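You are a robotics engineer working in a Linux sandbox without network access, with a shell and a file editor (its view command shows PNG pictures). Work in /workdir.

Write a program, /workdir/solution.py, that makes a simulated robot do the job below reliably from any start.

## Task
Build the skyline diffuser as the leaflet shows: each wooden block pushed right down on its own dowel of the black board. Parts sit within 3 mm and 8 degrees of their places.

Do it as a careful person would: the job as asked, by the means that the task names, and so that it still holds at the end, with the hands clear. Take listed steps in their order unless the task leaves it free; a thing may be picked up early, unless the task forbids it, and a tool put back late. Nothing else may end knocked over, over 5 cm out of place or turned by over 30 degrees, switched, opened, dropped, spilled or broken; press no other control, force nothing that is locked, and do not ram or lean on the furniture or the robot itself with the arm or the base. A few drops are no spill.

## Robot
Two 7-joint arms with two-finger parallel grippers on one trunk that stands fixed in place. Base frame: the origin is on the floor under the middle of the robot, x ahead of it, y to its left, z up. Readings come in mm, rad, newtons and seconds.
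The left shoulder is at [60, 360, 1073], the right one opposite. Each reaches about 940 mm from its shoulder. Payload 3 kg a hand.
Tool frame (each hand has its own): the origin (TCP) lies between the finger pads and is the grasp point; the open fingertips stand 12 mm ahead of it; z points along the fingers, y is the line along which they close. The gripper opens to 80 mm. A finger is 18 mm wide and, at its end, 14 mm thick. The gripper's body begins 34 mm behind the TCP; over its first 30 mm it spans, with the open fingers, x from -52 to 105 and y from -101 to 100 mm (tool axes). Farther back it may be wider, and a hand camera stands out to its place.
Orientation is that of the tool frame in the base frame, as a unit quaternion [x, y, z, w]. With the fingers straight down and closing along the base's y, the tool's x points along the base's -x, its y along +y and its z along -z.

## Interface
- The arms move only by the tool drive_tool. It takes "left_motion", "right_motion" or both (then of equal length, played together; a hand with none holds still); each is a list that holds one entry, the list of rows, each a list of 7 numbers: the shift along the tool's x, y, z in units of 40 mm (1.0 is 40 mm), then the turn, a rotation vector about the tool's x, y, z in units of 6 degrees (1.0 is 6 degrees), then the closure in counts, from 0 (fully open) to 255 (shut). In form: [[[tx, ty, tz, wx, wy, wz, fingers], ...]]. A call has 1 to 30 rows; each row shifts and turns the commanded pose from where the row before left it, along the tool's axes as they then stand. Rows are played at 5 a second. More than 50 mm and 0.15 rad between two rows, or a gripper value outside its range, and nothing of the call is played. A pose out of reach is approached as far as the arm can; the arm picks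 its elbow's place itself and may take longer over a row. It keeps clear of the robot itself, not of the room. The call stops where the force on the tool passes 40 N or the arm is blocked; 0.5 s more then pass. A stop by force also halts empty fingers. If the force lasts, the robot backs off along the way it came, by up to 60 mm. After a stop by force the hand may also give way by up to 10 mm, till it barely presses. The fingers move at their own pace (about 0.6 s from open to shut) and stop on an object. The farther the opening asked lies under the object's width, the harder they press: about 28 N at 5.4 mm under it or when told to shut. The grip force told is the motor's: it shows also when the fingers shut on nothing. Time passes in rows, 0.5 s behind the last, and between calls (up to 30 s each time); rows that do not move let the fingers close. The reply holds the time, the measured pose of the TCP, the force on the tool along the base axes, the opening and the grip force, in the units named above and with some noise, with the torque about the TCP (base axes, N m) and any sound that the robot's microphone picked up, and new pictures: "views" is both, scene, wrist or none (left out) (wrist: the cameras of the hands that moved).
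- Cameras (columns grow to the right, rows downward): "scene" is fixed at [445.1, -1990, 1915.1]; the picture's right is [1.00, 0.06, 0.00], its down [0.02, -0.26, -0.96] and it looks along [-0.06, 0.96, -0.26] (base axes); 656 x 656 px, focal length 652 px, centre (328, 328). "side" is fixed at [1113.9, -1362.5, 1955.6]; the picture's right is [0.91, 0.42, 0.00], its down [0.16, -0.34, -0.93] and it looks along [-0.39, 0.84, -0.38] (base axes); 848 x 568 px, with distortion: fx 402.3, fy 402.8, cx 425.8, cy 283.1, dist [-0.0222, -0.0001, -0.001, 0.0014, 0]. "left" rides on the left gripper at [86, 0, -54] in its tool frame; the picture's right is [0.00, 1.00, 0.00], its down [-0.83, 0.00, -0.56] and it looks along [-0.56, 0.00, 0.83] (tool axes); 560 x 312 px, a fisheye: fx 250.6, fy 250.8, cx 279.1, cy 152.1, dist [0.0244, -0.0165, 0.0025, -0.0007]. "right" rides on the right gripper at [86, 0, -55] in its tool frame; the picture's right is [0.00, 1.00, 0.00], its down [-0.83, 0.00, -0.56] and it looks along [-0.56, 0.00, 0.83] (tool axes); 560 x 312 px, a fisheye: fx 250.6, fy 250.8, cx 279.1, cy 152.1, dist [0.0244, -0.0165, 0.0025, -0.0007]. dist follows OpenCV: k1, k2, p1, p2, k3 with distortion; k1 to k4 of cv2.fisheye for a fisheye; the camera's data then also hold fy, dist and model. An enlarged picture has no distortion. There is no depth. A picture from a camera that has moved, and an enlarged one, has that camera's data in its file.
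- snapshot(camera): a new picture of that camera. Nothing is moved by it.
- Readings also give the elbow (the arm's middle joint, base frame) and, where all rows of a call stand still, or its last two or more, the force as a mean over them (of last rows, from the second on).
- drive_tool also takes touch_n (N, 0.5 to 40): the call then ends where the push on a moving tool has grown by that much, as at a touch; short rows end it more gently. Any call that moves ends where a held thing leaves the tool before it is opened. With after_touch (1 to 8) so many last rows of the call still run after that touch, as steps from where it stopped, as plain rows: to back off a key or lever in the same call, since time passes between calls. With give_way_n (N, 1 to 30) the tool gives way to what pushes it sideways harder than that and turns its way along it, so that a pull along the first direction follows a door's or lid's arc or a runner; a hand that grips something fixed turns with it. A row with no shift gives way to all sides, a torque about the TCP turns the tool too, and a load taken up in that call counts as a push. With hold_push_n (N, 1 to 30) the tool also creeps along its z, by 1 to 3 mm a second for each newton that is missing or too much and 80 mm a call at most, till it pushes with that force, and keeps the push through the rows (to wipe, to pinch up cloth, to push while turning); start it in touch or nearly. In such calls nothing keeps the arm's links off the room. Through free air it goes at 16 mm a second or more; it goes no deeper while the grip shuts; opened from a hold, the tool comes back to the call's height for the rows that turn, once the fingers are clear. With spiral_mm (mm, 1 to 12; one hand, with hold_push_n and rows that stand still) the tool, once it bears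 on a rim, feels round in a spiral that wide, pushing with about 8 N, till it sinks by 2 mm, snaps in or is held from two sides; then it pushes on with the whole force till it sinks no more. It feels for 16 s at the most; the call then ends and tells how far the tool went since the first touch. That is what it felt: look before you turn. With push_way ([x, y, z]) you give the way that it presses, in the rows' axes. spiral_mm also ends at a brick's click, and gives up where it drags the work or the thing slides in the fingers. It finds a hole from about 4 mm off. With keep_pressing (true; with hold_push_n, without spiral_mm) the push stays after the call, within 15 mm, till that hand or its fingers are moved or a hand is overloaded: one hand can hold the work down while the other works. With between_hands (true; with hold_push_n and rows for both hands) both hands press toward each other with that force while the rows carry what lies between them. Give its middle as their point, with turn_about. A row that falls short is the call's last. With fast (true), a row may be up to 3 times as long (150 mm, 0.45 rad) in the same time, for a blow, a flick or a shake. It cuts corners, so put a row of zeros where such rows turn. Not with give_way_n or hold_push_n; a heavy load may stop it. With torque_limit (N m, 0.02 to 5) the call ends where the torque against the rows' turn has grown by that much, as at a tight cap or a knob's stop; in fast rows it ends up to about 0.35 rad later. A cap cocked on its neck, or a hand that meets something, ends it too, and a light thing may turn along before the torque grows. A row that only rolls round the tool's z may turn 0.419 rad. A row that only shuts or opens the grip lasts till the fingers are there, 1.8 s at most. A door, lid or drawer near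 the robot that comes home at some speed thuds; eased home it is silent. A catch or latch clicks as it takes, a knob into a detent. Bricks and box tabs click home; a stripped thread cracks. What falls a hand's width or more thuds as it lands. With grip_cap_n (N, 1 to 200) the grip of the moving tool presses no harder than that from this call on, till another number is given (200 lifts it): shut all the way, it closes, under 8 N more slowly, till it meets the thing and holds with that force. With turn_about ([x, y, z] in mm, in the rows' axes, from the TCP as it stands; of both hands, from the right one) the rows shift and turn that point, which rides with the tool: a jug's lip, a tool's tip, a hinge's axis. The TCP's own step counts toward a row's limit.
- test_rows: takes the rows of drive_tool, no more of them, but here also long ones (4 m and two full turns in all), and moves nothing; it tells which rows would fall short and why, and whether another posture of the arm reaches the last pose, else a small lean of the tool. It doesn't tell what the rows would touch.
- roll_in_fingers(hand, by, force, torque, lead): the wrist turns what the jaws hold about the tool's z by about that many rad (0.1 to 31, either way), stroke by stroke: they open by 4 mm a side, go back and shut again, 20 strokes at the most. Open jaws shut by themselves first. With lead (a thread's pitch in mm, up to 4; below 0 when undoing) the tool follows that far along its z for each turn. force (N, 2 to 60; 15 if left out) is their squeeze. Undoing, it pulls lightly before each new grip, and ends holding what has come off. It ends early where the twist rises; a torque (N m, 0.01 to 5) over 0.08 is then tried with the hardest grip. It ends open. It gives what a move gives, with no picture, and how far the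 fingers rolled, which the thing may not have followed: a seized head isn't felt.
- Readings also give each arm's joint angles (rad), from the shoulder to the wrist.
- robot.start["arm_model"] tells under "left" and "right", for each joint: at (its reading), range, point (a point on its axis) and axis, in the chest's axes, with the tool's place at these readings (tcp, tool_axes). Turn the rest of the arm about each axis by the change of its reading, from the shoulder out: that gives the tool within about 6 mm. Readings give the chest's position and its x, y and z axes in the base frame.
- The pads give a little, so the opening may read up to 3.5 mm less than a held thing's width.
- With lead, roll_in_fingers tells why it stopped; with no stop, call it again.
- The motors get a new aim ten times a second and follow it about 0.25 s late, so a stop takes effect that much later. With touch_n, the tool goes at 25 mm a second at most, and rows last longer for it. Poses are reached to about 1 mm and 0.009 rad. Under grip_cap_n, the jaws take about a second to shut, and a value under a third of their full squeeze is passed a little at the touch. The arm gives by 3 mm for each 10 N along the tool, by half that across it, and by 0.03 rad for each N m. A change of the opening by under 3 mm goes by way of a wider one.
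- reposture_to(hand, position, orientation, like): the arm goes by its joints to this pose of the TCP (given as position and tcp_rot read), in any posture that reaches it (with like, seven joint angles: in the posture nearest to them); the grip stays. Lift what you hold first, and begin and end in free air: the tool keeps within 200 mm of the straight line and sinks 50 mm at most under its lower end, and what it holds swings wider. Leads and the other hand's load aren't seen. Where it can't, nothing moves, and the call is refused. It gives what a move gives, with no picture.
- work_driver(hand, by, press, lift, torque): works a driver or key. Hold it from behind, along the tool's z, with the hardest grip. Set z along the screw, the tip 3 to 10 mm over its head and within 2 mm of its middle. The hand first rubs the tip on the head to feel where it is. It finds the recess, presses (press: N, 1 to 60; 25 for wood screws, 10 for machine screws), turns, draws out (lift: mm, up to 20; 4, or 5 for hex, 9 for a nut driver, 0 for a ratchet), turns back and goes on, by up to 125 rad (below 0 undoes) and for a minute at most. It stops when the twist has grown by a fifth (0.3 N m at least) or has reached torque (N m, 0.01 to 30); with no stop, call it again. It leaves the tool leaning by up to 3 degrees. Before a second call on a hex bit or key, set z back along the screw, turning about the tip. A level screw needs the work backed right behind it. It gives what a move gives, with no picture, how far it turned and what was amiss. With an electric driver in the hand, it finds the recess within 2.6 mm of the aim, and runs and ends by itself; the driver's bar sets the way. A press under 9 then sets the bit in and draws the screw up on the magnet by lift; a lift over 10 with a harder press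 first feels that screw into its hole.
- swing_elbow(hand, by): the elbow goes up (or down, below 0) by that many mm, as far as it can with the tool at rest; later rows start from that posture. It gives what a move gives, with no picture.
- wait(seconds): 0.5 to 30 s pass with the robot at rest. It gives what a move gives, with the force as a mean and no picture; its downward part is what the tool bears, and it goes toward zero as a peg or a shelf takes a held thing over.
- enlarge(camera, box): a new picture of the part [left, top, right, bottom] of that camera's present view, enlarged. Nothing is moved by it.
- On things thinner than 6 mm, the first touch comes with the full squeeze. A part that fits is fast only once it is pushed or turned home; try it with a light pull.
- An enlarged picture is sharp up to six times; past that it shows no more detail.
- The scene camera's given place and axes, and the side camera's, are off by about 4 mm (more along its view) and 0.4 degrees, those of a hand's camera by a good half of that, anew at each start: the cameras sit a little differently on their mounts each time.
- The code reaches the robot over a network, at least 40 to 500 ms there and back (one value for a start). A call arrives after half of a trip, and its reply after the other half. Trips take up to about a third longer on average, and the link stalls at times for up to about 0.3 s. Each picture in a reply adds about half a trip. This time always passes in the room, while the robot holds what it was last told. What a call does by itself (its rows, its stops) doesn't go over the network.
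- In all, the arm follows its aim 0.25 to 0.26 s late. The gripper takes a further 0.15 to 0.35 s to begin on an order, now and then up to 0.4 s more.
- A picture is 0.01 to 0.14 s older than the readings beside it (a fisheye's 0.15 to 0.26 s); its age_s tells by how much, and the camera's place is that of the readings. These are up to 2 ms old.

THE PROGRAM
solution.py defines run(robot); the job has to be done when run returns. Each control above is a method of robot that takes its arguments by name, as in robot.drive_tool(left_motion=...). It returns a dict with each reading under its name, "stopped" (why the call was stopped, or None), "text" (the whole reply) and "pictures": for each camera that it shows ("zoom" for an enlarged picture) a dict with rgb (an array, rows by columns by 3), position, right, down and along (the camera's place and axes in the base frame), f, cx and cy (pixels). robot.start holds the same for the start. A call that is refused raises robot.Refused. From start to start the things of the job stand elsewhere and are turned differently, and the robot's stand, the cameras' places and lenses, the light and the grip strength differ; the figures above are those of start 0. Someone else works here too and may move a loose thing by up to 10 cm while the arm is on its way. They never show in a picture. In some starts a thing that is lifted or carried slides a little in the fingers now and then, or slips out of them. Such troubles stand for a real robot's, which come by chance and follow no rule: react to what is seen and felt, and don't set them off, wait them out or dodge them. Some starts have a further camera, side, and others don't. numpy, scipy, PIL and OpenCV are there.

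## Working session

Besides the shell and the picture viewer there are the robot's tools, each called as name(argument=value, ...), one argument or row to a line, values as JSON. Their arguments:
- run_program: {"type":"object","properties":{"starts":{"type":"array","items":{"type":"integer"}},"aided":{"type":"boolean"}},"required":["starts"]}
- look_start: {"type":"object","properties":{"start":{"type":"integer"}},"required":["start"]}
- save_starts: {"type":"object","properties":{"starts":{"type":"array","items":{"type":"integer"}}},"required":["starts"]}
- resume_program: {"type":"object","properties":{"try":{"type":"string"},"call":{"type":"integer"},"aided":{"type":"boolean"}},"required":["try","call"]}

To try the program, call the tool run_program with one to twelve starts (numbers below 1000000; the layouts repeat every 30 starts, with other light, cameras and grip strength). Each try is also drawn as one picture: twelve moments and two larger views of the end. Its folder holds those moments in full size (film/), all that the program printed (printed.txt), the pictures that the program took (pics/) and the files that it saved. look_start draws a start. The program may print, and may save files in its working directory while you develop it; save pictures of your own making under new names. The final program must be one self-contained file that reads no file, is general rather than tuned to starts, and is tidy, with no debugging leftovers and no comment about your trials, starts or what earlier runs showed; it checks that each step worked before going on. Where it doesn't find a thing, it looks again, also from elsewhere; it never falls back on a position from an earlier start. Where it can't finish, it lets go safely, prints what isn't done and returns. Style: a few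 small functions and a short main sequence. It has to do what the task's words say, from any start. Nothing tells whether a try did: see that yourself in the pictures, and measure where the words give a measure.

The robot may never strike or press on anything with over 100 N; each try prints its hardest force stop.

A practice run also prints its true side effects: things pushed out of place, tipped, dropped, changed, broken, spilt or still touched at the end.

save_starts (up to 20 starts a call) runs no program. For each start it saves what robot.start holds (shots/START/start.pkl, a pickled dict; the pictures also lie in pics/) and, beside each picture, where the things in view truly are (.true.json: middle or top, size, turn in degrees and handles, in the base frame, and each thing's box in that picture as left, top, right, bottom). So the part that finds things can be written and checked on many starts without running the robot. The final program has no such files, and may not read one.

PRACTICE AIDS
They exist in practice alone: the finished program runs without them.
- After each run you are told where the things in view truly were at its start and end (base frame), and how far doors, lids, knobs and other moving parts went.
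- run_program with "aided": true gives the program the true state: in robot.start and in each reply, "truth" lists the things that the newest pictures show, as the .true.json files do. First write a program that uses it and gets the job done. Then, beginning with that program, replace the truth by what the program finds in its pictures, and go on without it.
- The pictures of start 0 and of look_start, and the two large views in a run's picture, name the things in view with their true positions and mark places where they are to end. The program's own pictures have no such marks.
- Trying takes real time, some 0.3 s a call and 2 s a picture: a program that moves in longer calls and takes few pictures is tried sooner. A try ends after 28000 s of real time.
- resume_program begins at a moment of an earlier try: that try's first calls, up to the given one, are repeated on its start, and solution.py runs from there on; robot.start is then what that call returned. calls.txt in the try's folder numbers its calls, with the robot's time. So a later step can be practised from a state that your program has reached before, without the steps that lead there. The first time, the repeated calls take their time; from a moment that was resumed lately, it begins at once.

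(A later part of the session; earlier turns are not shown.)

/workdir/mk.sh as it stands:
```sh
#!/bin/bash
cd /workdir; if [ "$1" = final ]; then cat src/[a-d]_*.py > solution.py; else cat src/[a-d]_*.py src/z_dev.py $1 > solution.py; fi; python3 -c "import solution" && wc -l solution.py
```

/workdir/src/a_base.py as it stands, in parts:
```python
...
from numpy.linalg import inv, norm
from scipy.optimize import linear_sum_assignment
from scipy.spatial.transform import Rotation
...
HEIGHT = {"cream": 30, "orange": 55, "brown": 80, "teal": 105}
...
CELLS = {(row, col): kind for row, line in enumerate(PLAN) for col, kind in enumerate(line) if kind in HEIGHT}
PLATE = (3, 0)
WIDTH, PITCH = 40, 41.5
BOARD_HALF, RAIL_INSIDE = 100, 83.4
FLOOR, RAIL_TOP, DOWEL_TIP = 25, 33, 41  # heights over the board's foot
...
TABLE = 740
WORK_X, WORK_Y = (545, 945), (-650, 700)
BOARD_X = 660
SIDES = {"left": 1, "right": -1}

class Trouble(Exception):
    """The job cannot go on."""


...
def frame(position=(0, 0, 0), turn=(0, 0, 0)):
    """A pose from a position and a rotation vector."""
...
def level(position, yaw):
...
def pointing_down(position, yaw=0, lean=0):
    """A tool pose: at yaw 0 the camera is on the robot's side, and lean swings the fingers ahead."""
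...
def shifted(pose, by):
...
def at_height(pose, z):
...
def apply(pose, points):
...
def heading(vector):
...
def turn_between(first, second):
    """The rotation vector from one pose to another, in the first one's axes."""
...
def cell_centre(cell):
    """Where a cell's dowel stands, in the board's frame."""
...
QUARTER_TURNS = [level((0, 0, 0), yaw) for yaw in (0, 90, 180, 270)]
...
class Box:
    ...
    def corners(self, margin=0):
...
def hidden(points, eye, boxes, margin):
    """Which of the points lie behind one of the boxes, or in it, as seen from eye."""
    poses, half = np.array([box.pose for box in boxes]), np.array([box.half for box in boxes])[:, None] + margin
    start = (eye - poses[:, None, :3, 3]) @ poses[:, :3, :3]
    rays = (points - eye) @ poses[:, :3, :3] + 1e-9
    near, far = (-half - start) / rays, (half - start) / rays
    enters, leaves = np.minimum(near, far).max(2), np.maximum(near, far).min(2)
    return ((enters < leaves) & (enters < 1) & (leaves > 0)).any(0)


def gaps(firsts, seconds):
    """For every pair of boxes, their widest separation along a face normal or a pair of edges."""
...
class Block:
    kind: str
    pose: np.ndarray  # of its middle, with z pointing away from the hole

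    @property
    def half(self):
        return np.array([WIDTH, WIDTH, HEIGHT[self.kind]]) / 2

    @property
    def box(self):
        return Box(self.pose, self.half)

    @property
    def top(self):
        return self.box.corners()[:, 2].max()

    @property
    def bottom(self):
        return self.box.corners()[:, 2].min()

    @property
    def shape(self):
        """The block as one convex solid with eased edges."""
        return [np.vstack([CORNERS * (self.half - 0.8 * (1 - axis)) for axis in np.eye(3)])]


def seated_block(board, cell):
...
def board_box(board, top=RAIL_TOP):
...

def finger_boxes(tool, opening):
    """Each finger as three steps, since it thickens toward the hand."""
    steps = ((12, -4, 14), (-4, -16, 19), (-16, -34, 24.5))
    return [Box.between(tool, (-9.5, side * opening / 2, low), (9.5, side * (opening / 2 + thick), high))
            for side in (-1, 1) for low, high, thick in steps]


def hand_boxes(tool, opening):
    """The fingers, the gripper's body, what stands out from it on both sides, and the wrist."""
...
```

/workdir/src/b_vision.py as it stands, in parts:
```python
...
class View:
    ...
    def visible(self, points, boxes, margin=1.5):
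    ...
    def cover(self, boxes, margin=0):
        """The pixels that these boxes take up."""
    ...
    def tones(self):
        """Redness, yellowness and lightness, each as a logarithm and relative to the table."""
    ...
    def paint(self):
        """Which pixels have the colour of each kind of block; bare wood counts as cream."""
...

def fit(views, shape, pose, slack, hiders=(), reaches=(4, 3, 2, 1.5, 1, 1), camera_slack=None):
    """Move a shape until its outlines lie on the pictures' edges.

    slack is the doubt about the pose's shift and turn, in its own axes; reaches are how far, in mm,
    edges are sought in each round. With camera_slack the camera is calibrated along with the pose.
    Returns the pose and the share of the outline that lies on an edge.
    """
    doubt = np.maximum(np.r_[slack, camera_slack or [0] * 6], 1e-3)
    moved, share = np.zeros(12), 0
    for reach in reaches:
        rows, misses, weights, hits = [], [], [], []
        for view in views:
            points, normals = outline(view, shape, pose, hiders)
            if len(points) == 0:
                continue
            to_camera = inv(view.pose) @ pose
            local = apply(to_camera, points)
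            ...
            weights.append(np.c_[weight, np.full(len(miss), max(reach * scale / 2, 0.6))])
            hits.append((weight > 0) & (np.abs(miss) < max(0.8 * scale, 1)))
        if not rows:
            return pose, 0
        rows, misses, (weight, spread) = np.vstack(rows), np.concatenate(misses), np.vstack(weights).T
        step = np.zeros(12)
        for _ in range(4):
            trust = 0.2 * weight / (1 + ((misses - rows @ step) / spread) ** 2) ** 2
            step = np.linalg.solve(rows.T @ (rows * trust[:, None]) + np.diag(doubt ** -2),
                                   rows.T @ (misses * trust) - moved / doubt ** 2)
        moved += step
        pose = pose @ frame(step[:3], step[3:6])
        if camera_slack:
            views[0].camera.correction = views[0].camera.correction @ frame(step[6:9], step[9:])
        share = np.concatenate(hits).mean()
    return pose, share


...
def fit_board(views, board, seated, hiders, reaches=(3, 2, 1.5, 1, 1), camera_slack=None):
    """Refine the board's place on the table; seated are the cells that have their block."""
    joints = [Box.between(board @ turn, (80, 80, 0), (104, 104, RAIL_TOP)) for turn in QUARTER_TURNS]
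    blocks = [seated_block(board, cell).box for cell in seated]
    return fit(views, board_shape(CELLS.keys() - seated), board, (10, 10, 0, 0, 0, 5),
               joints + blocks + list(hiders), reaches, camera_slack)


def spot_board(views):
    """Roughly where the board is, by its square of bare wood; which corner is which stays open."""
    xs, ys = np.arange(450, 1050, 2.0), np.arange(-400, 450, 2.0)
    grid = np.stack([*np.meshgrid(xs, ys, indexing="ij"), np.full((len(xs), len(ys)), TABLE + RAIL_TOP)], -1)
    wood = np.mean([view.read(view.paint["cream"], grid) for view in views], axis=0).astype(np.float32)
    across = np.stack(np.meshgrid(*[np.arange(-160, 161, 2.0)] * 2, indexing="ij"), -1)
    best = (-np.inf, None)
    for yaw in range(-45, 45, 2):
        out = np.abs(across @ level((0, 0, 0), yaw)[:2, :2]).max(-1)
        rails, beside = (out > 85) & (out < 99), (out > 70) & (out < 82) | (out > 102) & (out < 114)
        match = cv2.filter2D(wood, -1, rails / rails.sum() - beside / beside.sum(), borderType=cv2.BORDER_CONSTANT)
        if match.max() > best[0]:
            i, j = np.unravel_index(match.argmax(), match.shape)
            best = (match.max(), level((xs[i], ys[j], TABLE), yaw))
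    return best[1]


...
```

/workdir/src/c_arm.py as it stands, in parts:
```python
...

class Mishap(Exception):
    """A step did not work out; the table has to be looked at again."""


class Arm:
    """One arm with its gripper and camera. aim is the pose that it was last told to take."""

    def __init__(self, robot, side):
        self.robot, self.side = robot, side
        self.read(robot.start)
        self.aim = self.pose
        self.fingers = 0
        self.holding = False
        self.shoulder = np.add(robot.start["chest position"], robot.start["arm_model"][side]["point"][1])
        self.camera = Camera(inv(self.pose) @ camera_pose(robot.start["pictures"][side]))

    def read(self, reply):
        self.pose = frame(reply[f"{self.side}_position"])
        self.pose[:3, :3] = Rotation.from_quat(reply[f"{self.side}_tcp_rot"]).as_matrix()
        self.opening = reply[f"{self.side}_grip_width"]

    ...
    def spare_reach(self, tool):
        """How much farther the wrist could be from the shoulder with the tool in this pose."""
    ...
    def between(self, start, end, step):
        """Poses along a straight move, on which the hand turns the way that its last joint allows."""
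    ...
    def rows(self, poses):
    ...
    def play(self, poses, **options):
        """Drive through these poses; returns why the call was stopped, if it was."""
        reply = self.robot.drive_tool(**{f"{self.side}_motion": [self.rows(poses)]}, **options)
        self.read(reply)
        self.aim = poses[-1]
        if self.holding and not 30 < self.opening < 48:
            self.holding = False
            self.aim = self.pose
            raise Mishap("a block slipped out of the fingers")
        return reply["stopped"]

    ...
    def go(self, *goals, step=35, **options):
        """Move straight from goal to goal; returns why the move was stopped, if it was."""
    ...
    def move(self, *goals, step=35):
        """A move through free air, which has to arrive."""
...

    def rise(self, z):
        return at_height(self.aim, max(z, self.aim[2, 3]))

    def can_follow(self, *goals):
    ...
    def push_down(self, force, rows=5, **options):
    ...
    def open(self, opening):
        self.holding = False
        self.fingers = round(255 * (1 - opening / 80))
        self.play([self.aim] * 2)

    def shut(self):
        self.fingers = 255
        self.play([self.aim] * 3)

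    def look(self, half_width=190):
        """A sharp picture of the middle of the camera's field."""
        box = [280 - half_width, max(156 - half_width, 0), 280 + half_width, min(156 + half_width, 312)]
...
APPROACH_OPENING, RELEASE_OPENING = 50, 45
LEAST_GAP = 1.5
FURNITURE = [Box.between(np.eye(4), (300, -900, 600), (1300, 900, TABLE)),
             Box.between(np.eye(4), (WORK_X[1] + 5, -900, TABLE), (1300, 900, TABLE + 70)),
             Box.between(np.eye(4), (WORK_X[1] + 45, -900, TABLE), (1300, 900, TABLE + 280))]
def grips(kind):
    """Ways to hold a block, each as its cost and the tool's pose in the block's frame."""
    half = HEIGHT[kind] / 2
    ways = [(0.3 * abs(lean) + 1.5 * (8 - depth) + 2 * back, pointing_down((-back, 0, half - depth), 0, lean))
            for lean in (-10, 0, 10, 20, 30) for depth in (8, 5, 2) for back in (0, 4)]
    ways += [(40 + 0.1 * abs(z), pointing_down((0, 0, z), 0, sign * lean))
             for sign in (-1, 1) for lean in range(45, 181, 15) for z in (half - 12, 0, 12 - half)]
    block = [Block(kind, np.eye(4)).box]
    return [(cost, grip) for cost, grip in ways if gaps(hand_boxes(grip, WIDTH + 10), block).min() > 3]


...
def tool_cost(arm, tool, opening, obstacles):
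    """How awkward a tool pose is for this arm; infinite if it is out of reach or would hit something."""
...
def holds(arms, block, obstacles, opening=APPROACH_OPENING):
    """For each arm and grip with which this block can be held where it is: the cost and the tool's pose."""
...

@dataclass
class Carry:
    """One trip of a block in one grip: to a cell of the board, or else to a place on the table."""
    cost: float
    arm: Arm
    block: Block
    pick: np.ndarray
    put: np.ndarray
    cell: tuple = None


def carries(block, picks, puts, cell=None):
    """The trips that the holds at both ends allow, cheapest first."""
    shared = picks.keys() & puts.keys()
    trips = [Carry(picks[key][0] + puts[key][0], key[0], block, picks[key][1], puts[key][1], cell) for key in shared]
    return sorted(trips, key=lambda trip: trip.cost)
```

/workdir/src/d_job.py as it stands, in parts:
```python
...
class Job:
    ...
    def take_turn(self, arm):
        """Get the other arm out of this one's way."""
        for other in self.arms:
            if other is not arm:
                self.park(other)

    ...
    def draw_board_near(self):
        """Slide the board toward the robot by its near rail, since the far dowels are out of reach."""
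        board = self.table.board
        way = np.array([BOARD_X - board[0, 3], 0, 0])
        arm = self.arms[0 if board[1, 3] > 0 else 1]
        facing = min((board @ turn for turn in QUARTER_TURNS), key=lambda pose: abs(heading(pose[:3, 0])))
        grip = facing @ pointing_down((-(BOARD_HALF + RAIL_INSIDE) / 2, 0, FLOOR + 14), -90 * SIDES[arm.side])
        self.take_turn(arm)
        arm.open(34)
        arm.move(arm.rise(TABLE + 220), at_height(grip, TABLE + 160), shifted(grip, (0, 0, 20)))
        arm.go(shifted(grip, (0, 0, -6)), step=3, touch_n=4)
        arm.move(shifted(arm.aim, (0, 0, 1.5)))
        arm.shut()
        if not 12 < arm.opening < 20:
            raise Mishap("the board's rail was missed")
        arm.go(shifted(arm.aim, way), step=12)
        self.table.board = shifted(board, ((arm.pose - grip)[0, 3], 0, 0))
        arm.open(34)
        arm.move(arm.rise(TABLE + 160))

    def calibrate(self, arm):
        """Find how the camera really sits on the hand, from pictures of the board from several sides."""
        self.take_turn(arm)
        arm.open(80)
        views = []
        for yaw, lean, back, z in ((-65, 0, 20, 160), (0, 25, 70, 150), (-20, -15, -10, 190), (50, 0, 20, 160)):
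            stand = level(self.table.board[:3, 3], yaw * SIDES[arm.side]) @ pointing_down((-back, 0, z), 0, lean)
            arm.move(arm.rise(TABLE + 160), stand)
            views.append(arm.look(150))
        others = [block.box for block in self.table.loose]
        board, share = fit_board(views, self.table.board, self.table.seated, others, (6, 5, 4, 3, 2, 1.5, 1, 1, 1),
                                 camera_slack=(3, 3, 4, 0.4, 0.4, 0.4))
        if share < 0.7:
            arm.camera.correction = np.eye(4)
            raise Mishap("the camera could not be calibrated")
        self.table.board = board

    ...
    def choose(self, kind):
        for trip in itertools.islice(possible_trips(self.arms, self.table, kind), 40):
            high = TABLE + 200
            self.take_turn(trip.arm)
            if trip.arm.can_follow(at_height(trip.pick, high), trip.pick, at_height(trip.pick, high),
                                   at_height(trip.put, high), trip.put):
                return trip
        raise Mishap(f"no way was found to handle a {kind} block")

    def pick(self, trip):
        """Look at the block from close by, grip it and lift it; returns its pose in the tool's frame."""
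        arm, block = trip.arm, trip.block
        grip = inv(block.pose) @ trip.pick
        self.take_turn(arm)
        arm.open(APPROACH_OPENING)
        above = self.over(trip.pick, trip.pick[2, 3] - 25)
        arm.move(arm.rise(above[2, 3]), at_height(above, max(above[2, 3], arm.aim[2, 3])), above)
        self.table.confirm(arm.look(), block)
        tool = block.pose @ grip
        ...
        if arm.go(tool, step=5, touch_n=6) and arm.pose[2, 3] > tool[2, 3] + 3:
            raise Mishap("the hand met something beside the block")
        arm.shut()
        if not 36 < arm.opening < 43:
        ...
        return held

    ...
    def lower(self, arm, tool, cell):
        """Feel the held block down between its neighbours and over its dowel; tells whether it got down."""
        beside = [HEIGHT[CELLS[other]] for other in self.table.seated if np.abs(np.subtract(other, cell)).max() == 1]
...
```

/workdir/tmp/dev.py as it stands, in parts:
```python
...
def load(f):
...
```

```bash
cd /workdir; python3 - <<'E'
def sub(f,a,b):
    s=open(f).read(); assert s.count(a)==1,(f,a,s.count(a)); open(f,'w').write(s.replace(a,b))
def tail(f,mark,new):
    s=open(f).read(); assert s.count(mark)==1,(f,mark); open(f,'w').write(s[:s.index(mark)]+new)
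A,B,C='src/a_base.py','src/b_vision.py','src/c_arm.py'
sub(A,'''class Trouble(Exception):
    """The job cannot go on."""
''','''class Mishap(Exception):
    """A step did not work out; the table has to be looked at again."""
''')
sub(A,'from scipy.optimize','from scipy.linalg import block_diag\nfrom scipy.optimize')
sub(A,'''    @property
    def shape(self):''','''    @property
    def stands(self):
        """Whether it is on end, either way up."""
        return abs(self.pose[2, 2]) > 0.98

    @property
    def rests_flat(self):
        """Whether one of its faces lies on the table or on a mat."""
        return np.abs(self.pose[2, :3]).max() > 0.98 and self.bottom < TABLE + 12

    @property
    def shape(self):''')
sub(A,'''def finger_boxes(''','''def wood_boxes(board):
    """What is not black on the board: its rails, its dowels and its plate."""
    rail = ((RAIL_INSIDE, -BOARD_HALF, 0), (BOARD_HALF, BOARD_HALF, RAIL_TOP))
    dowels = [Box.between(board @ frame(cell_centre(cell)), (-4, -4, 0), (4, 4, DOWEL_TIP - FLOOR)) for cell in CELLS]
    plate = Box.between(board @ frame(cell_centre(PLATE)), (-18, -18, 0), (18, 18, 2))
    return [Box.between(board @ turn, *rail) for turn in QUARTER_TURNS] + dowels + [plate]


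def finger_boxes(''')
sub(B,'''def fit(views, shape, pose, slack, hiders=(), reaches=(4, 3, 2, 1.5, 1, 1), camera_slack=None):
    """Move a shape until its outlines lie on the pictures' edges.

    slack is the doubt about the pose's shift and turn, in its own axes; reaches are how far, in mm,
    edges are sought in each round. With camera_slack the camera is calibrated along with the pose.
    Returns the pose and the share of the outline that lies on an edge.
    """
    doubt = np.maximum(np.r_[slack, camera_slack or [0] * 6], 1e-3)
''','''def fit(views, shape, pose, slack, hiders=(), reaches=(4, 3, 2, 1.5, 1, 1), axes=np.eye(4), camera_slack=None):
    """Move a shape until its outlines lie on the pictures' edges.

    slack is the doubt about the pose's shift and turn, in the given axes; reaches are how far, in mm,
    edges are sought in each round. With camera_slack the camera is calibrated along with the pose.
    Returns the pose and the share of the outline that lies on an edge.
    """
    to_axes = block_diag(*[axes[:3, :3].T @ pose[:3, :3]] * 2, np.eye(6))
    prior = to_axes.T @ np.diag(np.maximum(np.r_[slack, camera_slack or [0] * 6], 1e-3) ** -2) @ to_axes
''')
sub(B,'''            step = np.linalg.solve(rows.T @ (rows * trust[:, None]) + np.diag(doubt ** -2),
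                                   rows.T @ (misses * trust) - moved / doubt ** 2)
''','''            step = np.linalg.solve(rows.T @ (rows * trust[:, None]) + prior, rows.T @ (misses * trust) - prior @ moved)
''')
sub(B,'joints + blocks + list(hiders), reaches, camera_slack)','joints + blocks + list(hiders), reaches, camera_slack=camera_slack)')
tail(B,'def spot_board(views):','''def spot_board(views, seated, about_yaw):
    """Roughly where the board is, turned by under 45 degrees from about_yaw, by its rails and its blocks' tops."""
    floor = np.stack(np.meshgrid(np.arange(450, 1050, 2.0), np.arange(-400, 450, 2.0), TABLE, indexing="ij"), -1)[:, :, 0]
    across = np.stack(np.meshgrid(*[np.arange(-160, 161, 2.0)] * 2, indexing="ij"), -1)

    def from_above(kind, height):
        return np.mean([view.read(view.paint[kind], floor + (0, 0, height)) for view in views], axis=0, dtype=np.float32)

    def matches(image, pattern):
        return cv2.filter2D(image, -1, pattern, borderType=cv2.BORDER_CONSTANT)

    wood = from_above("cream", RAIL_TOP)
    tops = {kind: from_above(kind, FLOOR + HEIGHT[kind]) for kind in {CELLS[cell] for cell in seated}}
    best = (-np.inf, None)
    for yaw in about_yaw + np.arange(-45, 45, 2):
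        local = across @ level((0, 0, 0), yaw)[:2, :2]
        out = np.abs(local).max(-1)
        rails, beside = (out > 85) & (out < 99), (out > 70) & (out < 82) | (out > 102) & (out < 114)
        match = matches(wood, rails / rails.sum() - beside / beside.sum())
        for kind, image in tops.items():
            squares = [np.abs(local - cell_centre(cell)[:2]).max(-1) < 20 for cell in seated if CELLS[cell] == kind]
            match += matches(image, np.any(squares, axis=0) / rails.sum() * 2)
        if match.max() > best[0]:
            best = (match.max(), level(floor[np.unravel_index(match.argmax(), match.shape)], yaw))
    return best[1]


def plate_shine(views, board):
    """How much brighter and yellower than the black floor the plate's cell looks."""
    points = apply(board, [cell_centre(PLATE) + (x, y, 0) for x in (-12, 12) for y in (-12, 0, 12)])
    return np.mean([np.median(view.read(view.tones[1] + view.tones[2] + 1, points)) for view in views])


# ---------------------------------------------------------------- the blocks

def standing(kind, step):
    """Poses of a block that stands on the ground, one for each step of yaw."""
    return [level((0, 0, HEIGHT[kind] / 2), yaw) for yaw in range(0, 90, step)]


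def lying(step, full_turn=360):
    return [level((0, 0, WIDTH / 2), yaw) @ frame(turn=(0, 90, 0)) for yaw in range(0, full_turn, step)]


def agreement(views, block, hiders):
    """The shares of the block's visible faces that have its colour and that have no block's colour."""
    grid = np.array([p for p in itertools.product((-1, -0.7, 0, 0.7, 1), repeat=3) if np.sum(np.abs(p) == 1) == 1])
    points, normals = apply(block.pose, grid * block.half), np.trunc(grid) @ block.pose[:3, :3].T
    own, plain = [], []
    for view in views:
        rays = view.eye - points
        seen = ((normals * rays).sum(1) > 0.25 * norm(rays, axis=1)) & view.visible(points, hiders, 0.5)
        own.extend(view.read(view.paint[block.kind], points[seen]))
        plain.extend(view.read(view.plain, points[seen]))
    return (np.mean(own), np.mean(plain)) if len(own) >= 4 else (0, 0)


class Search:
    """Guesses at one more block of a kind, from its colour where no known box explains that."""
    LATTICE = np.array([p for p in itertools.product((-1, 0, 1), repeat=3) if np.sum(np.abs(p)) >= 2])

    def __init__(self, views, kind, known):
        self.views, self.kind = views, kind
        self.maps = [(view.paint[kind] & ~view.cover(known + view.hand, 1.5)).astype(np.int8) - view.plain
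                     for view in views]

    def votes(self, points):
        """For each picture: 1 where it shows that colour, -1 where it shows no block."""
        return np.array([view.read(image, points) for view, image in zip(self.views, self.maps)])

    def middles(self, step, heights):
        """The points of a grid at which a block's middle may be."""
        grid = np.stack(np.meshgrid(np.arange(*WORK_X, step), np.arange(*WORK_Y, step), heights), -1).reshape(-1, 3)
        votes = self.votes(grid)
        return grid[((votes > 0).sum(0) >= 2) & ((votes < 0).sum(0) <= len(self.views) // 4)]

    def scores(self, places, turns):
        half = Block(self.kind, np.eye(4)).half
        within, around = (self.votes(places[:, None] + self.LATTICE * (half + more) @ turns.swapaxes(-1, -2))
                          for more in (-2, 6))
        return (within - (around > 0)).mean(2).sum(0)

    def resting(self):
        """The likeliest few poses in which the block stands or lies on the table."""
        guesses, chosen = [], []
        for rests in (standing(self.kind, 10), lying(10, 180)):
            places = self.middles(4, TABLE + 3 + rests[0][2, 3])
            for rest in rests:
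                scores = self.scores(places, rest[:3, :3])
                guesses += [(scores[i], shifted(rest, places[i] - rest[:3, 3])) for i in np.argsort(-scores)[:20]]
        for score, pose in sorted(guesses, key=lambda guess: -guess[0]):
            alike = [norm((pose - other)[:3, 3]) < 12 and norm(turn_between(pose, other)) < 15 for other in chosen]
            if score > 0.3 and len(chosen) < 4 and not any(alike):
                chosen.append(pose)
        return chosen

    def tumbled(self, solids):
        """The likeliest few poses at any height and tilt outside the solids, by narrowing down random ones."""
        random, chosen = np.random.default_rng(0), []
        middles = self.middles(6, np.arange(TABLE + 15, TABLE + 170, 6))
        middles = middles[~hidden(middles, middles + 1e-3, solids, 10)]
        for attempt in range(9):
            if len(middles) == 0:
                break
            places, turns = random.choice(middles, 4000), Rotation.random(4000, random_state=random)
            for spread in (8, 6, 4, 3, 2, 1.5, 1):
                best = np.argsort(-self.scores(places, turns.as_matrix()))[:50].repeat(30)
                places = places[best] + random.normal(0, spread, (len(best), 3))
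                turns = turns[best] * Rotation.from_rotvec(random.normal(0, 2 * spread, (len(best), 3)), degrees=True)
            best = self.scores(places, turns.as_matrix()).argmax()
            chosen.append(frame(places[best], turns[best].as_rotvec(degrees=True)))
            if attempt % 3 == 2:
                middles = middles[norm(middles - places[best], axis=1) > 40]
        return chosen


def best_block(views, kind, guesses, slack, solids):
    """The guess that fits the pictures best once refined, as a block; None if none fits."""
    found = []
    for pose in guesses:
        block = Block(kind, pose)
        block.pose, share = fit(views, block.shape, pose, slack, solids)
        own, plain = agreement(views, block, solids)
        if share > 0.4 and own > 0.5 and plain < 0.2 and gaps([block.box], solids).min() > -4:
            found.append((share + own - plain, block))
    return max(found, key=lambda pair: pair[0])[1] if found else None


def held_pose(view, load):
    """The pose in the tool's frame of a held block, which may have slid or swung, and how well that fits."""
    found = []
    for x, z, swing in itertools.product((0, -5, 5, -10, 10), (0, 6, -5, 12), (0, -8, 8, -16, 16)):
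        start = view.tool @ frame(turn=(0, swing, 0)) @ shifted(load.pose, (x, 0, z))
        found.append(fit([view], load.shape, start, (5, 0.7, 5, 1, 6, 1), (), (3, 2, 1.5, 1, 0.7), view.tool))
        if found[-1][1] > 0.93:
            break
    pose, share = max(found, key=lambda pair: pair[1])
    return inv(view.tool) @ pose, share


def shows_hole(view, block, end):
    """Whether the block's end toward +z (end is 1) or -z (-1) has a dark spot in its middle."""
    disc = np.array([(r * np.cos(a), r * np.sin(a), 0) for r in (0.5, 1) for a in np.arange(8) * np.pi / 4])
    middles = np.array([(x, y, end * block.half[2]) for x in range(-4, 5) for y in range(-4, 5)])[:, None]
    spot, around = (view.read(view.tones[2], apply(block.pose, middles + disc * r)) for r in (2.5, 13))
    return (np.median(around, axis=1) - spot.mean(1)).max() > 0.3
''')
sub(A,'''    start = (eye - poses[:, None, :3, 3]) @''','''    start = (eye - poses[:, None, :3, 3]) @''')

sub(C,'''class Mishap(Exception):
    """A step did not work out; the table has to be looked at again."""


''','')
sub(C,'''    """One arm with its gripper and camera. aim is the pose that it was last told to take."""
''','''    """One arm with its gripper and camera.

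    aim is the pose that it was last told to take, and load the block that it holds, in the tool's frame.
    """
''')
sub(C,'''        self.fingers = 0
        self.holding = False
''','''        self.fingers = 0
        self.load = None
''')
sub(C,'''        if self.holding and not 30 < self.opening < 48:
            self.holding = False
            self.aim = self.pose
''','''        if self.load and not 30 < self.opening < 48:
            self.load, self.aim = None, self.pose
''')
sub(C,'''    def rise(self, z):''','''    def feel_down(self, goal, beyond=0, force=6, step=6):
        """Go down slowly to the goal, or beyond it, till something is touched; returns the height left over."""
        self.go(shifted(goal, (0, 0, -beyond)), step=step, touch_n=force)
        return self.pose[2, 3] - goal[2, 3]

    def rise(self, z):''')
sub(C,'''        self.holding = False
        self.fingers = round(255 * (1 - opening / 80))
        self.play([self.aim] * 2)

    def shut(self):
        self.fingers = 255
        self.play([self.aim] * 3)
''','''        fingers = round(255 * (1 - opening / 80))
        if fingers != self.fingers:
            self.load, self.fingers = None, fingers
            self.play([self.aim] * 2)

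    def shut(self, **options):
        self.fingers = 255
        self.play([self.aim] * 3, **options)
''')
sub(C,'''    ways += [(40 + 0.1 * abs(z), pointing_down((0, 0, z), 0, sign * lean))
             for sign in (-1, 1) for lean in range(45, 181, 15) for z in (half - 12, 0, 12 - half)]
''','''    ways += [(40 + 0.1 * abs(z) + 0.3 * abs(x), pointing_down((x, 0, z), 0, sign * lean))
             for sign in (-1, 1) for lean in (35, 45, 55, 70, 90, 110, 125, 135, 145, 170)
             for x in (0, -10 * sign) for z in (half - 6, 0.4 * half, 0, -0.4 * half, 6 - half)]
''')
tail(C,'@dataclass\nclass Carry','''@dataclass
class Trip:
    """A block's way in one grip to its goal: a cell of the board, or else a place on the table."""
    cost: float
    arm: Arm
    block: Block
    grip: np.ndarray  # the tool's pose in the block's frame
    goal: np.ndarray
    cell: tuple

    @property
    def pick(self):
        return self.block.pose @ self.grip

    @property
    def put(self):
        return self.goal @ self.grip


def trips(block, picks, puts, cell=None):
    """The trips that the holds at both ends allow, cheapest first."""
    found = []
    for key in filter(puts.__contains__, picks):
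        (pick_cost, pick), (put_cost, put) = picks[key], puts[key]
        grip = inv(block.pose) @ pick
        found.append(Trip(pick_cost + put_cost, key[0], block, grip, put @ inv(grip), cell))
    return sorted(found, key=lambda trip: trip.cost)
''')
E
cat > src/d_table.py <<'E'

# ---------------------------------------------------------------- what is on the table

class Table:
    """What is known about the board and the blocks; views are the pictures of the last survey."""

    def __init__(self):
        self.board = None
        self.seated = set()
        self.loose = []
        self.views = []

    def blocks(self, but=None):
        return [seated_block(self.board, cell) for cell in self.seated] + [b for b in self.loose if b is not but]

    def boxes(self, but=None, board_top=DOWEL_TIP):
        return [board_box(self.board, board_top)] + [block.box for block in self.blocks(but)]

    def open_cells(self, kind):
        return [cell for cell in CELLS if CELLS[cell] == kind and cell not in self.seated]

    def missing(self, kind):
        return len(self.open_cells(kind)) - sum(block.kind == kind for block in self.loose)

    def skyline(self):
        """The height of the tallest thing."""
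        return max([TABLE + DOWEL_TIP] + [block.top for block in self.blocks()])

    def find_board(self):
        """Find the board where it was last seen, or else anywhere; at first its plate tells which way round."""
        def refined(rough):
            return fit_board(self.views, rough, self.seated, [], (5, 4, 3, 2, 1.5, 1))

        if self.board is None:
            rough = spot_board(self.views, (), 0)
            turned = [rough @ turn for turn in QUARTER_TURNS]
            board, share = refined(max(turned, key=lambda pose: plate_shine(self.views, pose)))
        else:
            rough = spot_board(self.views, self.seated, heading(self.board[:3, 0]))
            board, share = max(refined(self.board), refined(rough), key=lambda pair: pair[1])
        if share < 0.35:
            raise Mishap("the board was not found")
        self.board = board

    def add_blocks(self, guess, slack):
        """Add missing blocks for as long as one of the poses that guess gives for their kind fits."""
        for kind in reversed(HEIGHT):
            while self.missing(kind) > 0:
                block = best_block(self.views, kind, guess(kind), slack, self.boxes(board_top=FLOOR))
                if block is None:
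                    break
                self.loose.append(block)

    def find_resting_blocks(self):
        """Find the blocks anew that stand or lie on the table."""
        self.loose = []
        self.add_blocks(lambda kind: Search(self.views, kind, self.boxes()).resting(), (6, 6, 6, 2, 2, 10))
        for block in self.loose:
            block.pose, _ = fit(self.views, block.shape, block.pose, (3, 3, 3, 2, 2, 4), self.boxes(block), (2, 1.5, 1))

    def find_other_blocks(self):
        """Look for missing blocks on their own dowels, and wherever they may have tumbled."""
        def tumbled(kind):
            alike = wood_boxes(self.board) + [block.box for block in self.blocks() if block.kind == kind]
            return Search(self.views, kind, alike).tumbled(self.boxes(board_top=FLOOR))

        for cell, kind in CELLS.items():
            if cell not in self.seated and self.missing(kind) > 0 and self.is_seated(self.views, cell):
                self.seated.add(cell)
        self.add_blocks(tumbled, (6, 6, 6, 10, 10, 10))

    def is_seated(self, views, cell):
        """Whether the pictures show this cell's block right down on its dowel."""
        block = seated_block(self.board, cell)
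        hiders = wood_boxes(self.board)[:4] + [b.box for b in self.blocks() if norm(b.pose - block.pose) > 1]
        fits = [fit(views, block.shape, shifted(block.pose, (0, 0, up)), (0.7, 0.7, 4, 1, 1, 2), hiders, (3, 2, 1.5, 1))
                for up in (0, 8, 16)]
        pose, share = max(fits, key=lambda pair: pair[1])
        return share > 0.5 and norm((pose - block.pose)[:3, 3]) < 3 and agreement(views, block, hiders)[0] > 0.5

    def confirm(self, view, target):
        """Refine the blocks around the target in a close picture; tells whether that shows the target."""
        shown = False
        for block in self.loose:
            if norm((block.pose - target.pose)[:2, 3]) < 130:
                hiders = self.boxes(block, FLOOR)
                slack = (3, 3, 0.5, 0, 0, 4) if block.rests_flat else (3, 3, 1, 3, 3, 4)
                pose, share = fit([view], block.shape, block.pose, slack, hiders)
                if share > 0.6:
                    block.pose = pose
                own, plain = agreement([view], block, hiders)
                if plain > 0.4:
                    raise Mishap(f"a {block.kind} block is not where it was")
                shown |= block is target and share > 0.5 and own > 0.5 and plain < 0.2
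        return shown

    def is_bare(self, place):
        """Whether the pictures show only the table top around this place."""
        points = np.array([(place[0] + x, place[1] + y, TABLE) for x in range(-40, 41, 8) for y in range(-40, 41, 8)])
        shown, bare = np.zeros(len(points), bool), np.zeros(len(points), bool)
        for view in self.views:
            seen = view.visible(points, self.boxes())
            shown |= seen
            bare |= seen & view.read(view.plain & (view.tones[2] > -0.55), points)
        return shown.mean() > 0.8 and bare[shown].mean() > 0.98

    def free_places(self, block):
        """Roomy places on the table for this block, the nearest and roomiest first."""
        places = np.array([(x, y, TABLE) for x in range(WORK_X[0] + 75, WORK_X[1] - 120, 35) for y in range(*WORK_Y, 35)])
        posts = [Box(frame(place + (0, 0, 20)), np.array([0, 0, 20])) for place in places]
        room = gaps(posts, self.boxes(block)).min(1)
        way = norm(places[:, :2] - block.pose[:2, 3], axis=1)
        order = np.argsort(0.1 * way - np.minimum(room, 130))
        return [places[i] for i in order if room[i] > 55 and way[i] > 60 and self.is_bare(places[i])]


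# ---------------------------------------------------------------- deciding on the next trip

def seat_holds(arms, table, cell):
    return holds(arms, seated_block(table.board, cell), table.boxes(board_top=RAIL_TOP), RELEASE_OPENING)


def pick_holds(arms, table, block):
    return holds(arms, block, table.boxes(block, RAIL_TOP if block.rests_flat else DOWEL_TIP))


def direct_trips(arms, table, blocks, cells):
    """Trips straight to a dowel, with blocks and cells paired so that the most of them can go that way."""
    picks = [pick_holds(arms, table, block) for block in blocks]
    puts = [seat_holds(arms, table, cell) for cell in cells]
    ways = [[trips(block, pick, put, cell) for cell, put in zip(cells, puts)] for block, pick in zip(blocks, picks)]
    sideways = [[block.pose[1, 3] - apply(table.board, cell_centre(cell))[1] for cell in cells] for block in blocks]
    costs = np.array([[some[0].cost if some else 1000 for some in line] for line in ways]) + np.square(sideways) / 1e4
    pairs = sorted(zip(*linear_sum_assignment(costs)), key=lambda pair: costs[pair])
    return [trip for i, j in pairs for trip in ways[i][j][:4]]


def stopovers(arms, table, block, rests, onward=None):
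    """Trips that leave the block on a free place in one of the rests, from where an onward hold can take it."""
    picks, obstacles = pick_holds(arms, table, block), table.boxes(block)
    for place in table.free_places(block)[:30:2] if picks else []:
        goals = onward(place) if onward else None
        found = []
        for rest in rests:
            puts = holds(arms, Block(block.kind, shifted(rest, place)), obstacles)
            if goals is None or not goals.isdisjoint(puts):
                found += trips(block, picks, puts)[:2]
        yield from sorted(found, key=lambda trip: trip.cost)[:4]


def aside(arms, table, block):
    """Trips that get a block out of the way; it is stood on its hole if one grip can do that."""
    def standing_holds(place):
        return set(holds(arms, Block(block.kind, shifted(upright[0], place)), table.boxes(block)))

    upright = standing(block.kind, 30)
    yield from stopovers(arms, table, block, upright)
    if block.pose[2, 2] < 0.9:
        yield from stopovers(arms, table, block, lying(45), standing_holds)


def blockers(arms, table, block):
    """The loose blocks near this one, first those in the way of its least hindered grip."""
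    near = [other for other in table.loose if other is not block and norm((other.pose - block.pose)[:2, 3]) < 140]
    near.sort(key=lambda other: norm((other.pose - block.pose)[:2, 3]))
    fixed = [board_box(table.board)] + [seated_block(table.board, cell).box for cell in table.seated]
    options = [(np.inf, [])]
    for cost, tool in holds(arms, block, fixed).values() if near else []:
        gap = gaps(hand_boxes(tool, APPROACH_OPENING), [other.box for other in near]).min(0)
        options.append((100 * (gap < LEAST_GAP).sum() + cost, [b for b, g in zip(near, gap) if g < LEAST_GAP]))
    worst = min(options, key=lambda option: option[0])[1]
    return worst, [other for other in near if other not in worst]


def possible_trips(arms, table, kind):
    """Trips that bring this step forward: tumbled blocks first, then to a dowel, then by way of the table."""
    for block in sorted(table.loose, key=lambda block: -block.pose[2, 3]):
        if not block.rests_flat:
            yield from aside(arms, table, block)
    blocks, cells = [block for block in table.loose if block.kind == kind], table.open_cells(kind)
    if not blocks:
        raise Mishap(f"a {kind} block was not found")
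    yield from direct_trips(arms, table, blocks, cells)
    seats = {key for cell in cells for key in seat_holds(arms, table, cell)}
    for block in blocks:
        if block.pose[2, 2] > 0.9:
            yield from stopovers(arms, table, block, standing(kind, 30), lambda place: seats)
        else:
            yield from aside(arms, table, block)
    for groups in zip(*[blockers(arms, table, block) for block in blocks]):
        for other in itertools.chain(*groups):
            yield from aside(arms, table, other)
E
git init -q . 2>/dev/null; mv src/d_job.py tmp/d_job_old.py
cat > src/e_job.py <<'E'

# ---------------------------------------------------------------- the work

# Where the left hand looks from, as x, y, yaw and lean; the right hand's places are their mirror images.
FIRST_LOOKS = [(735, 90, 0, -5), (735, 290, 0, -5), (735, 490, 0, -5)]
MORE_LOOKS = [(760, 520, -75, 0), (760, 200, -75, 0), (740, 120, 60, 0), (740, 400, 60, 0)]
CLEARANCE = 22


class Job:
    def __init__(self, robot):
        self.arms = [Arm(robot, side) for side in SIDES]
        self.table = Table()
        self.calibrated = False
        self.origin = None  # where the block in hand came from
        self.setbacks = 0  # mishaps since a block was last seated

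    # ------------------------------------------------------------ getting about

    def park(self, arm):
        home = pointing_down((500, 380 * SIDES[arm.side], TABLE + 300))
        if norm((arm.aim - home)[:3, 3]) > 20:
            arm.move(arm.rise(TABLE + 220), home)

    def take_turn(self, arm):
        """Get the other arm out of this one's way."""
        for other in self.arms:
            if other is not arm:
                self.park(other)

    def over(self, arm, tool):
        """This tool pose at the height where the hand and its load clear everything."""
        boxes = hand_boxes(tool, WIDTH) + ([Box(tool @ arm.load.pose, arm.load.half)] if arm.load else [])
        lowest = min(box.corners()[:, 2].min() for box in boxes)
        return shifted(tool, (0, 0, self.table.skyline() + CLEARANCE - lowest))

    def retreat(self, arm):
        arm.move(arm.rise(self.over(arm, arm.aim)[2, 3]), step=25)

    def travel(self, arm, tool):
        """Go up, across and down to just over everything, above this tool pose."""
        above = self.over(arm, tool)
        top = max(above[2, 3], self.over(arm, arm.aim)[2, 3])
        arm.move(arm.rise(top), at_height(above, max(top, arm.aim[2, 3])), above, step=30)

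    def let_go(self, arm, opening):
        arm.open(opening)
        self.retreat(arm)

    # ------------------------------------------------------------ getting ready

    def look_around(self, stands):
        views = []
        for arm in self.arms:
            self.take_turn(arm)
            arm.open(80)
            side = SIDES[arm.side]
            for x, y, yaw, lean in stands:
                arm.move(arm.rise(TABLE + 220), pointing_down((x, y * side, TABLE + 330), yaw * side, lean))
                views.append(arm.look())
        return views

    def survey(self):
        """Find the board and the blocks on the table; after a setback, from more sides."""
        self.table.views = self.look_around(FIRST_LOOKS + MORE_LOOKS * (self.setbacks > 1))
        self.table.find_board()
        self.table.find_resting_blocks()

    def look_closer(self):
        """Seek the blocks that are still missing, and the holes of those that do not stand."""
        table = self.table
        if any(map(table.missing, HEIGHT)):
            table.views += self.look_around(MORE_LOOKS * (self.setbacks <= 1))
            table.find_resting_blocks()
            table.find_other_blocks()
        for block in table.loose:
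            if not block.stands:
                self.find_hole(block)

    def end_views(self, block):
        """Ways to look squarely at an end of this block: each as its cost, the arm, the end and the tool's pose."""
        obstacles = self.table.boxes(block, RAIL_TOP)
        for arm, end, yaw, lean in itertools.product(self.arms, (1, -1), range(0, 360, 20), (0, 15)):
            outward = end * block.pose[:3, 2]
            face = block.pose[:3, 3] + outward * block.half[2]
            tool = pointing_down((0, 0, 0), yaw, lean)
            eye, along = (tool @ arm.camera.place)[:3, 3], (tool @ arm.camera.place)[:3, 2]
            tool = shifted(tool, face - 300 * along - eye)
            if outward @ along < -0.45 and not hidden(face[None], face - 300 * along, obstacles, 6)[0]:
                if tool[2, 3] > self.over(arm, tool)[2, 3]:
                    yield 100 * outward @ along + tool_cost(arm, tool, 80, FURNITURE), arm, end, tool

    def find_hole(self, block):
        """Look at one end of the block, and turn its frame round if the hole is not at -z."""
        for cost, arm, end, tool in sorted(self.end_views(block), key=lambda way: way[0])[:6]:
            self.take_turn(arm)
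            if cost < np.inf and arm.can_follow(tool):
                arm.move(tool)
                view = arm.look(60)
                self.table.confirm(view, block)
                if shows_hole(view, block, end) == (end > 0):
                    block.pose = block.pose @ frame(turn=(180, 0, 0))
                return

    def draw_board_near(self):
        """Slide the board toward the robot by its near rail, since the far dowels are out of reach."""
        table, board = self.table, self.table.board
        ahead = [b for b in table.loose if abs(b.pose[1, 3] - board[1, 3]) < 150 and b.pose[0, 3] < board[0, 3]]
        way = max([BOARD_X] + [block.pose[0, 3] + 170 for block in ahead]) - board[0, 3]
        arm = self.arms[0 if board[1, 3] > 0 else 1]
        facing = min((board @ turn for turn in QUARTER_TURNS), key=lambda pose: abs(heading(pose[:3, 0])))
        grip = facing @ pointing_down((-(BOARD_HALF + RAIL_INSIDE) / 2, 0, FLOOR + 13), -90 * SIDES[arm.side])
        if way > -25 or gaps(hand_boxes(grip, 34), FURNITURE + [b.box for b in table.blocks()]).min() < 3:
            return False
        self.take_turn(arm)
        arm.open(34)
        self.travel(arm, grip)
        if arm.feel_down(shifted(grip, (0, 0, 15))) > 4 or arm.feel_down(grip, 5, 4, 3) > 4:
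            raise Mishap("the hand met something at the board's rail")
        arm.move(shifted(arm.aim, (0, 0, 1.5)))
        arm.shut(grip_cap_n=6)
        arm.shut(grip_cap_n=200)
        if not 12 < arm.opening < 20:
            raise Mishap("the board's rail was missed")
        arm.go(shifted(arm.aim, (way, 0, 0)), step=12)
        table.board = shifted(board, ((arm.pose - grip)[0, 3], 0, 0))
        self.let_go(arm, 34)
        return True

    def calibrate(self, arm):
        """Find how the camera really sits on the hand, from pictures of the board from several sides."""
        table, views = self.table, []
        self.take_turn(arm)
        arm.open(80)
        for yaw, lean, back, z in ((-65, 0, 20, 160), (0, 25, 70, 150), (-20, -15, -10, 190), (50, 0, 20, 160)):
            stand = level(table.board[:3, 3], yaw * SIDES[arm.side]) @ pointing_down((-back, 0, z), 0, lean)
            while arm.spare_reach(stand) < 20:
                stand = shifted(stand, 0.01 * (arm.shoulder - stand[:3, 3]) * (1, 1, 0))
            arm.move(arm.rise(TABLE + 160), stand)
            views.append(arm.look(150))
        arm.camera.correction = np.eye(4)
        board, share = fit_board(views, table.board, table.seated, [block.box for block in table.loose],
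                                 (6, 5, 4, 3, 2, 1.5, 1, 1, 1), camera_slack=(3, 3, 4, 0.4, 0.4, 0.4))
        if share < 0.7:
            arm.camera.correction = np.eye(4)
            raise Mishap("a camera could not be calibrated on the board")
        table.board = board

    def free_hands(self):
        """Put back what a hand still holds, and get both hands open and clear."""
        for arm in self.arms:
            if arm.load:
                self.set_down(arm, self.origin)
            if arm.fingers == 255:
                arm.open(APPROACH_OPENING)
            arm.go(arm.rise(TABLE + 220), step=25)

    def get_ready(self):
        self.free_hands()
        self.survey()
        if self.draw_board_near() or not self.calibrated:
            for arm in self.arms * (not self.calibrated):
                self.calibrate(arm)
            self.calibrated = True
            self.survey()
        self.look_closer()

    # ------------------------------------------------------------ one block's trip

    def choose(self, kind):
        """The best trip that the arm can follow; after setbacks, one farther down the list."""
        feasible = []
        for trip in itertools.islice(possible_trips(self.arms, self.table, kind), 60):
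            self.take_turn(trip.arm)
            over_pick, over_put = at_height(trip.pick, TABLE + 220), at_height(trip.put, TABLE + 220)
            if trip.arm.can_follow(over_pick, trip.pick, over_pick, over_put, trip.put):
                feasible.append(trip)
            if len(feasible) > 2 * max(self.setbacks - 2, 0):
                break
        if not feasible:
            raise Mishap(f"no way was found to handle a {kind} block")
        return feasible[-1]

    def pick(self, trip):
        """Look at the block from close by, grip it and lift it; tells whether its hole was where expected."""
        arm, block = trip.arm, trip.block
        arm.open(APPROACH_OPENING)
        self.travel(arm, trip.pick)
        view = arm.look()
        if self.table.confirm(view, block) and block.pose[2, 2] > 0.9 and shows_hole(view, block, 1):
            block.pose = block.pose @ frame(turn=(180, 0, 0))
            return False
        arm.move(at_height(trip.pick, arm.aim[2, 3]))
        if arm.feel_down(trip.pick) > 3:
            raise Mishap("the hand met something beside the block")
        if not self.table.confirm(arm.look(160), block):
            raise Mishap(f"the {block.kind} block is not between the fingers")
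        arm.shut()
        if not 36 < arm.opening < 43:
            raise Mishap(f"the {block.kind} block was not gripped")
        arm.load, self.origin = Block(block.kind, inv(arm.pose) @ block.pose), block.pose
        arm.load.pose[1, 3] = 0
        self.table.loose.remove(block)
        self.retreat(arm)
        return True

    def measure_load(self, arm):
        """Look at how the block now sits in the fingers; returns that picture, and whether it was recognised."""
        view = arm.look(160)
        pose, share = held_pose(view, arm.load)
        if share > 0.6:
            arm.load.pose = pose
        return view, share > 0.6

    def set_down(self, arm, goal):
        """Put the held block on the table in this pose, and let go."""
        self.travel(arm, goal @ inv(arm.load.pose))
        self.measure_load(arm)
        tool = goal @ inv(arm.load.pose)
        arm.move(at_height(tool, arm.aim[2, 3]))
        if arm.feel_down(shifted(tool, (0, 0, 15))) > 5:
            raise Mishap("the block met something on its way down")
        arm.feel_down(tool, 15, 4, 3)
        self.table.loose.append(Block(arm.load.kind, shifted(goal, (arm.pose - tool)[:3, 3] * (1, 1, 0))))
        self.let_go(arm, APPROACH_OPENING)

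    def aim_at(self, trip):
        """Look at the held block and the board together; returns the tool's pose with the block seated."""
        arm, table = trip.arm, self.table
        before_board = apply(level(table.board[:3, 3], heading(trip.put[:3, 1]) - 90), (-25, 0, 0))
        self.travel(arm, shifted(trip.put, before_board - trip.put[:3, 3]))
        view, recognised = self.measure_load(arm)
        hiders = [Box(view.tool @ arm.load.pose, arm.load.half)] + [block.box for block in table.loose]
        board, share = fit_board([view], table.board, table.seated, hiders)
        if share < 0.6 or not recognised:
            raise Mishap("the board is not where it was" if recognised else "the block sits askew in the fingers")
        table.board = board
        tools = [seated_block(board, trip.cell).pose @ turn @ inv(arm.load.pose) for turn in QUARTER_TURNS]
        tool = min(tools, key=lambda tool: norm(turn_between(tool, trip.put)))
        if gaps(hand_boxes(tool, WIDTH), table.boxes(board_top=RAIL_TOP)).min() < -2 or arm.spare_reach(tool) < 0:
            raise Mishap("the block has slid too far in the fingers")
        return tool

    def lower(self, arm, tool, cell):
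        """Feel the held block down between its neighbours and over its dowel; tells whether it got down."""
        beside = [HEIGHT[CELLS[other]] for other in self.table.seated if np.abs(np.subtract(other, cell)).max() == 1]
        arm.move(at_height(tool, arm.aim[2, 3]))
        arm.feel_down(shifted(tool, (0, 0, max([DOWEL_TIP - FLOOR] + beside) + 5)))
        for _ in range(3):
            proud = arm.feel_down(tool, 4, 8, 4)
            if proud < 2.5:
                return True
            arm.move(shifted(tool, (0, 0, proud + 4)))
        return False

    def seat(self, trip):
        """Push the held block right down on its dowel, let go, and see that it is down."""
        arm, cell = trip.arm, trip.cell
        if not any(self.lower(arm, self.aim_at(trip), cell) for _ in range(3)):
            raise Mishap(f"a {trip.block.kind} block would not go on its dowel")
        arm.push_down(15)
        self.table.seated.add(cell)
        self.let_go(arm, RELEASE_OPENING)
        if not self.table.is_seated([arm.look()], cell):
            self.table.seated.remove(cell)
            raise Mishap(f"a {trip.block.kind} block does not look right down")
        self.setbacks = 0

    def add_block(self, kind):
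        """Make trips until one more block of this kind is on the board."""
        for _ in range(12):
            trip = self.choose(kind)
            if self.pick(trip):
                if trip.cell:
                    return self.seat(trip)
                self.set_down(trip.arm, trip.goal)
        raise Mishap(f"no {kind} block could be brought to its dowel")

    def build(self):
        for kind in HEIGHT:
            while self.table.open_cells(kind):
                self.add_block(kind)
        for arm in self.arms:
            self.park(arm)

    def give_up(self):
        """Lower whatever is still held until it rests, let go, and tell what is left to do."""
        for arm in self.arms:
            if arm.load:
                arm.feel_down(at_height(arm.aim, TABLE), force=4)
            arm.open(APPROACH_OPENING)
            arm.go(arm.rise(TABLE + 260), step=25)
        left = [f"{len(self.table.open_cells(kind))} {kind}" for kind in HEIGHT if self.table.open_cells(kind)]
        print("Not done; blocks that are not on their dowels:", ", ".join(left) or "none")


def run(robot):
    job = Job(robot)
    while job.setbacks < 6:
        try:
            job.get_ready()
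            job.build()
            print("All blocks are down on their dowels.")
            return
        except (Mishap, robot.Refused) as mishap:
            print(f"Looking again, since {mishap}.")
            job.setbacks += 1
    job.give_up()
E
sed -i 's/\[a-d\]_/[a-f]_/g' mk.sh; rm -rf .git; ./mk.sh final
```

```text
1241 solution.py
```

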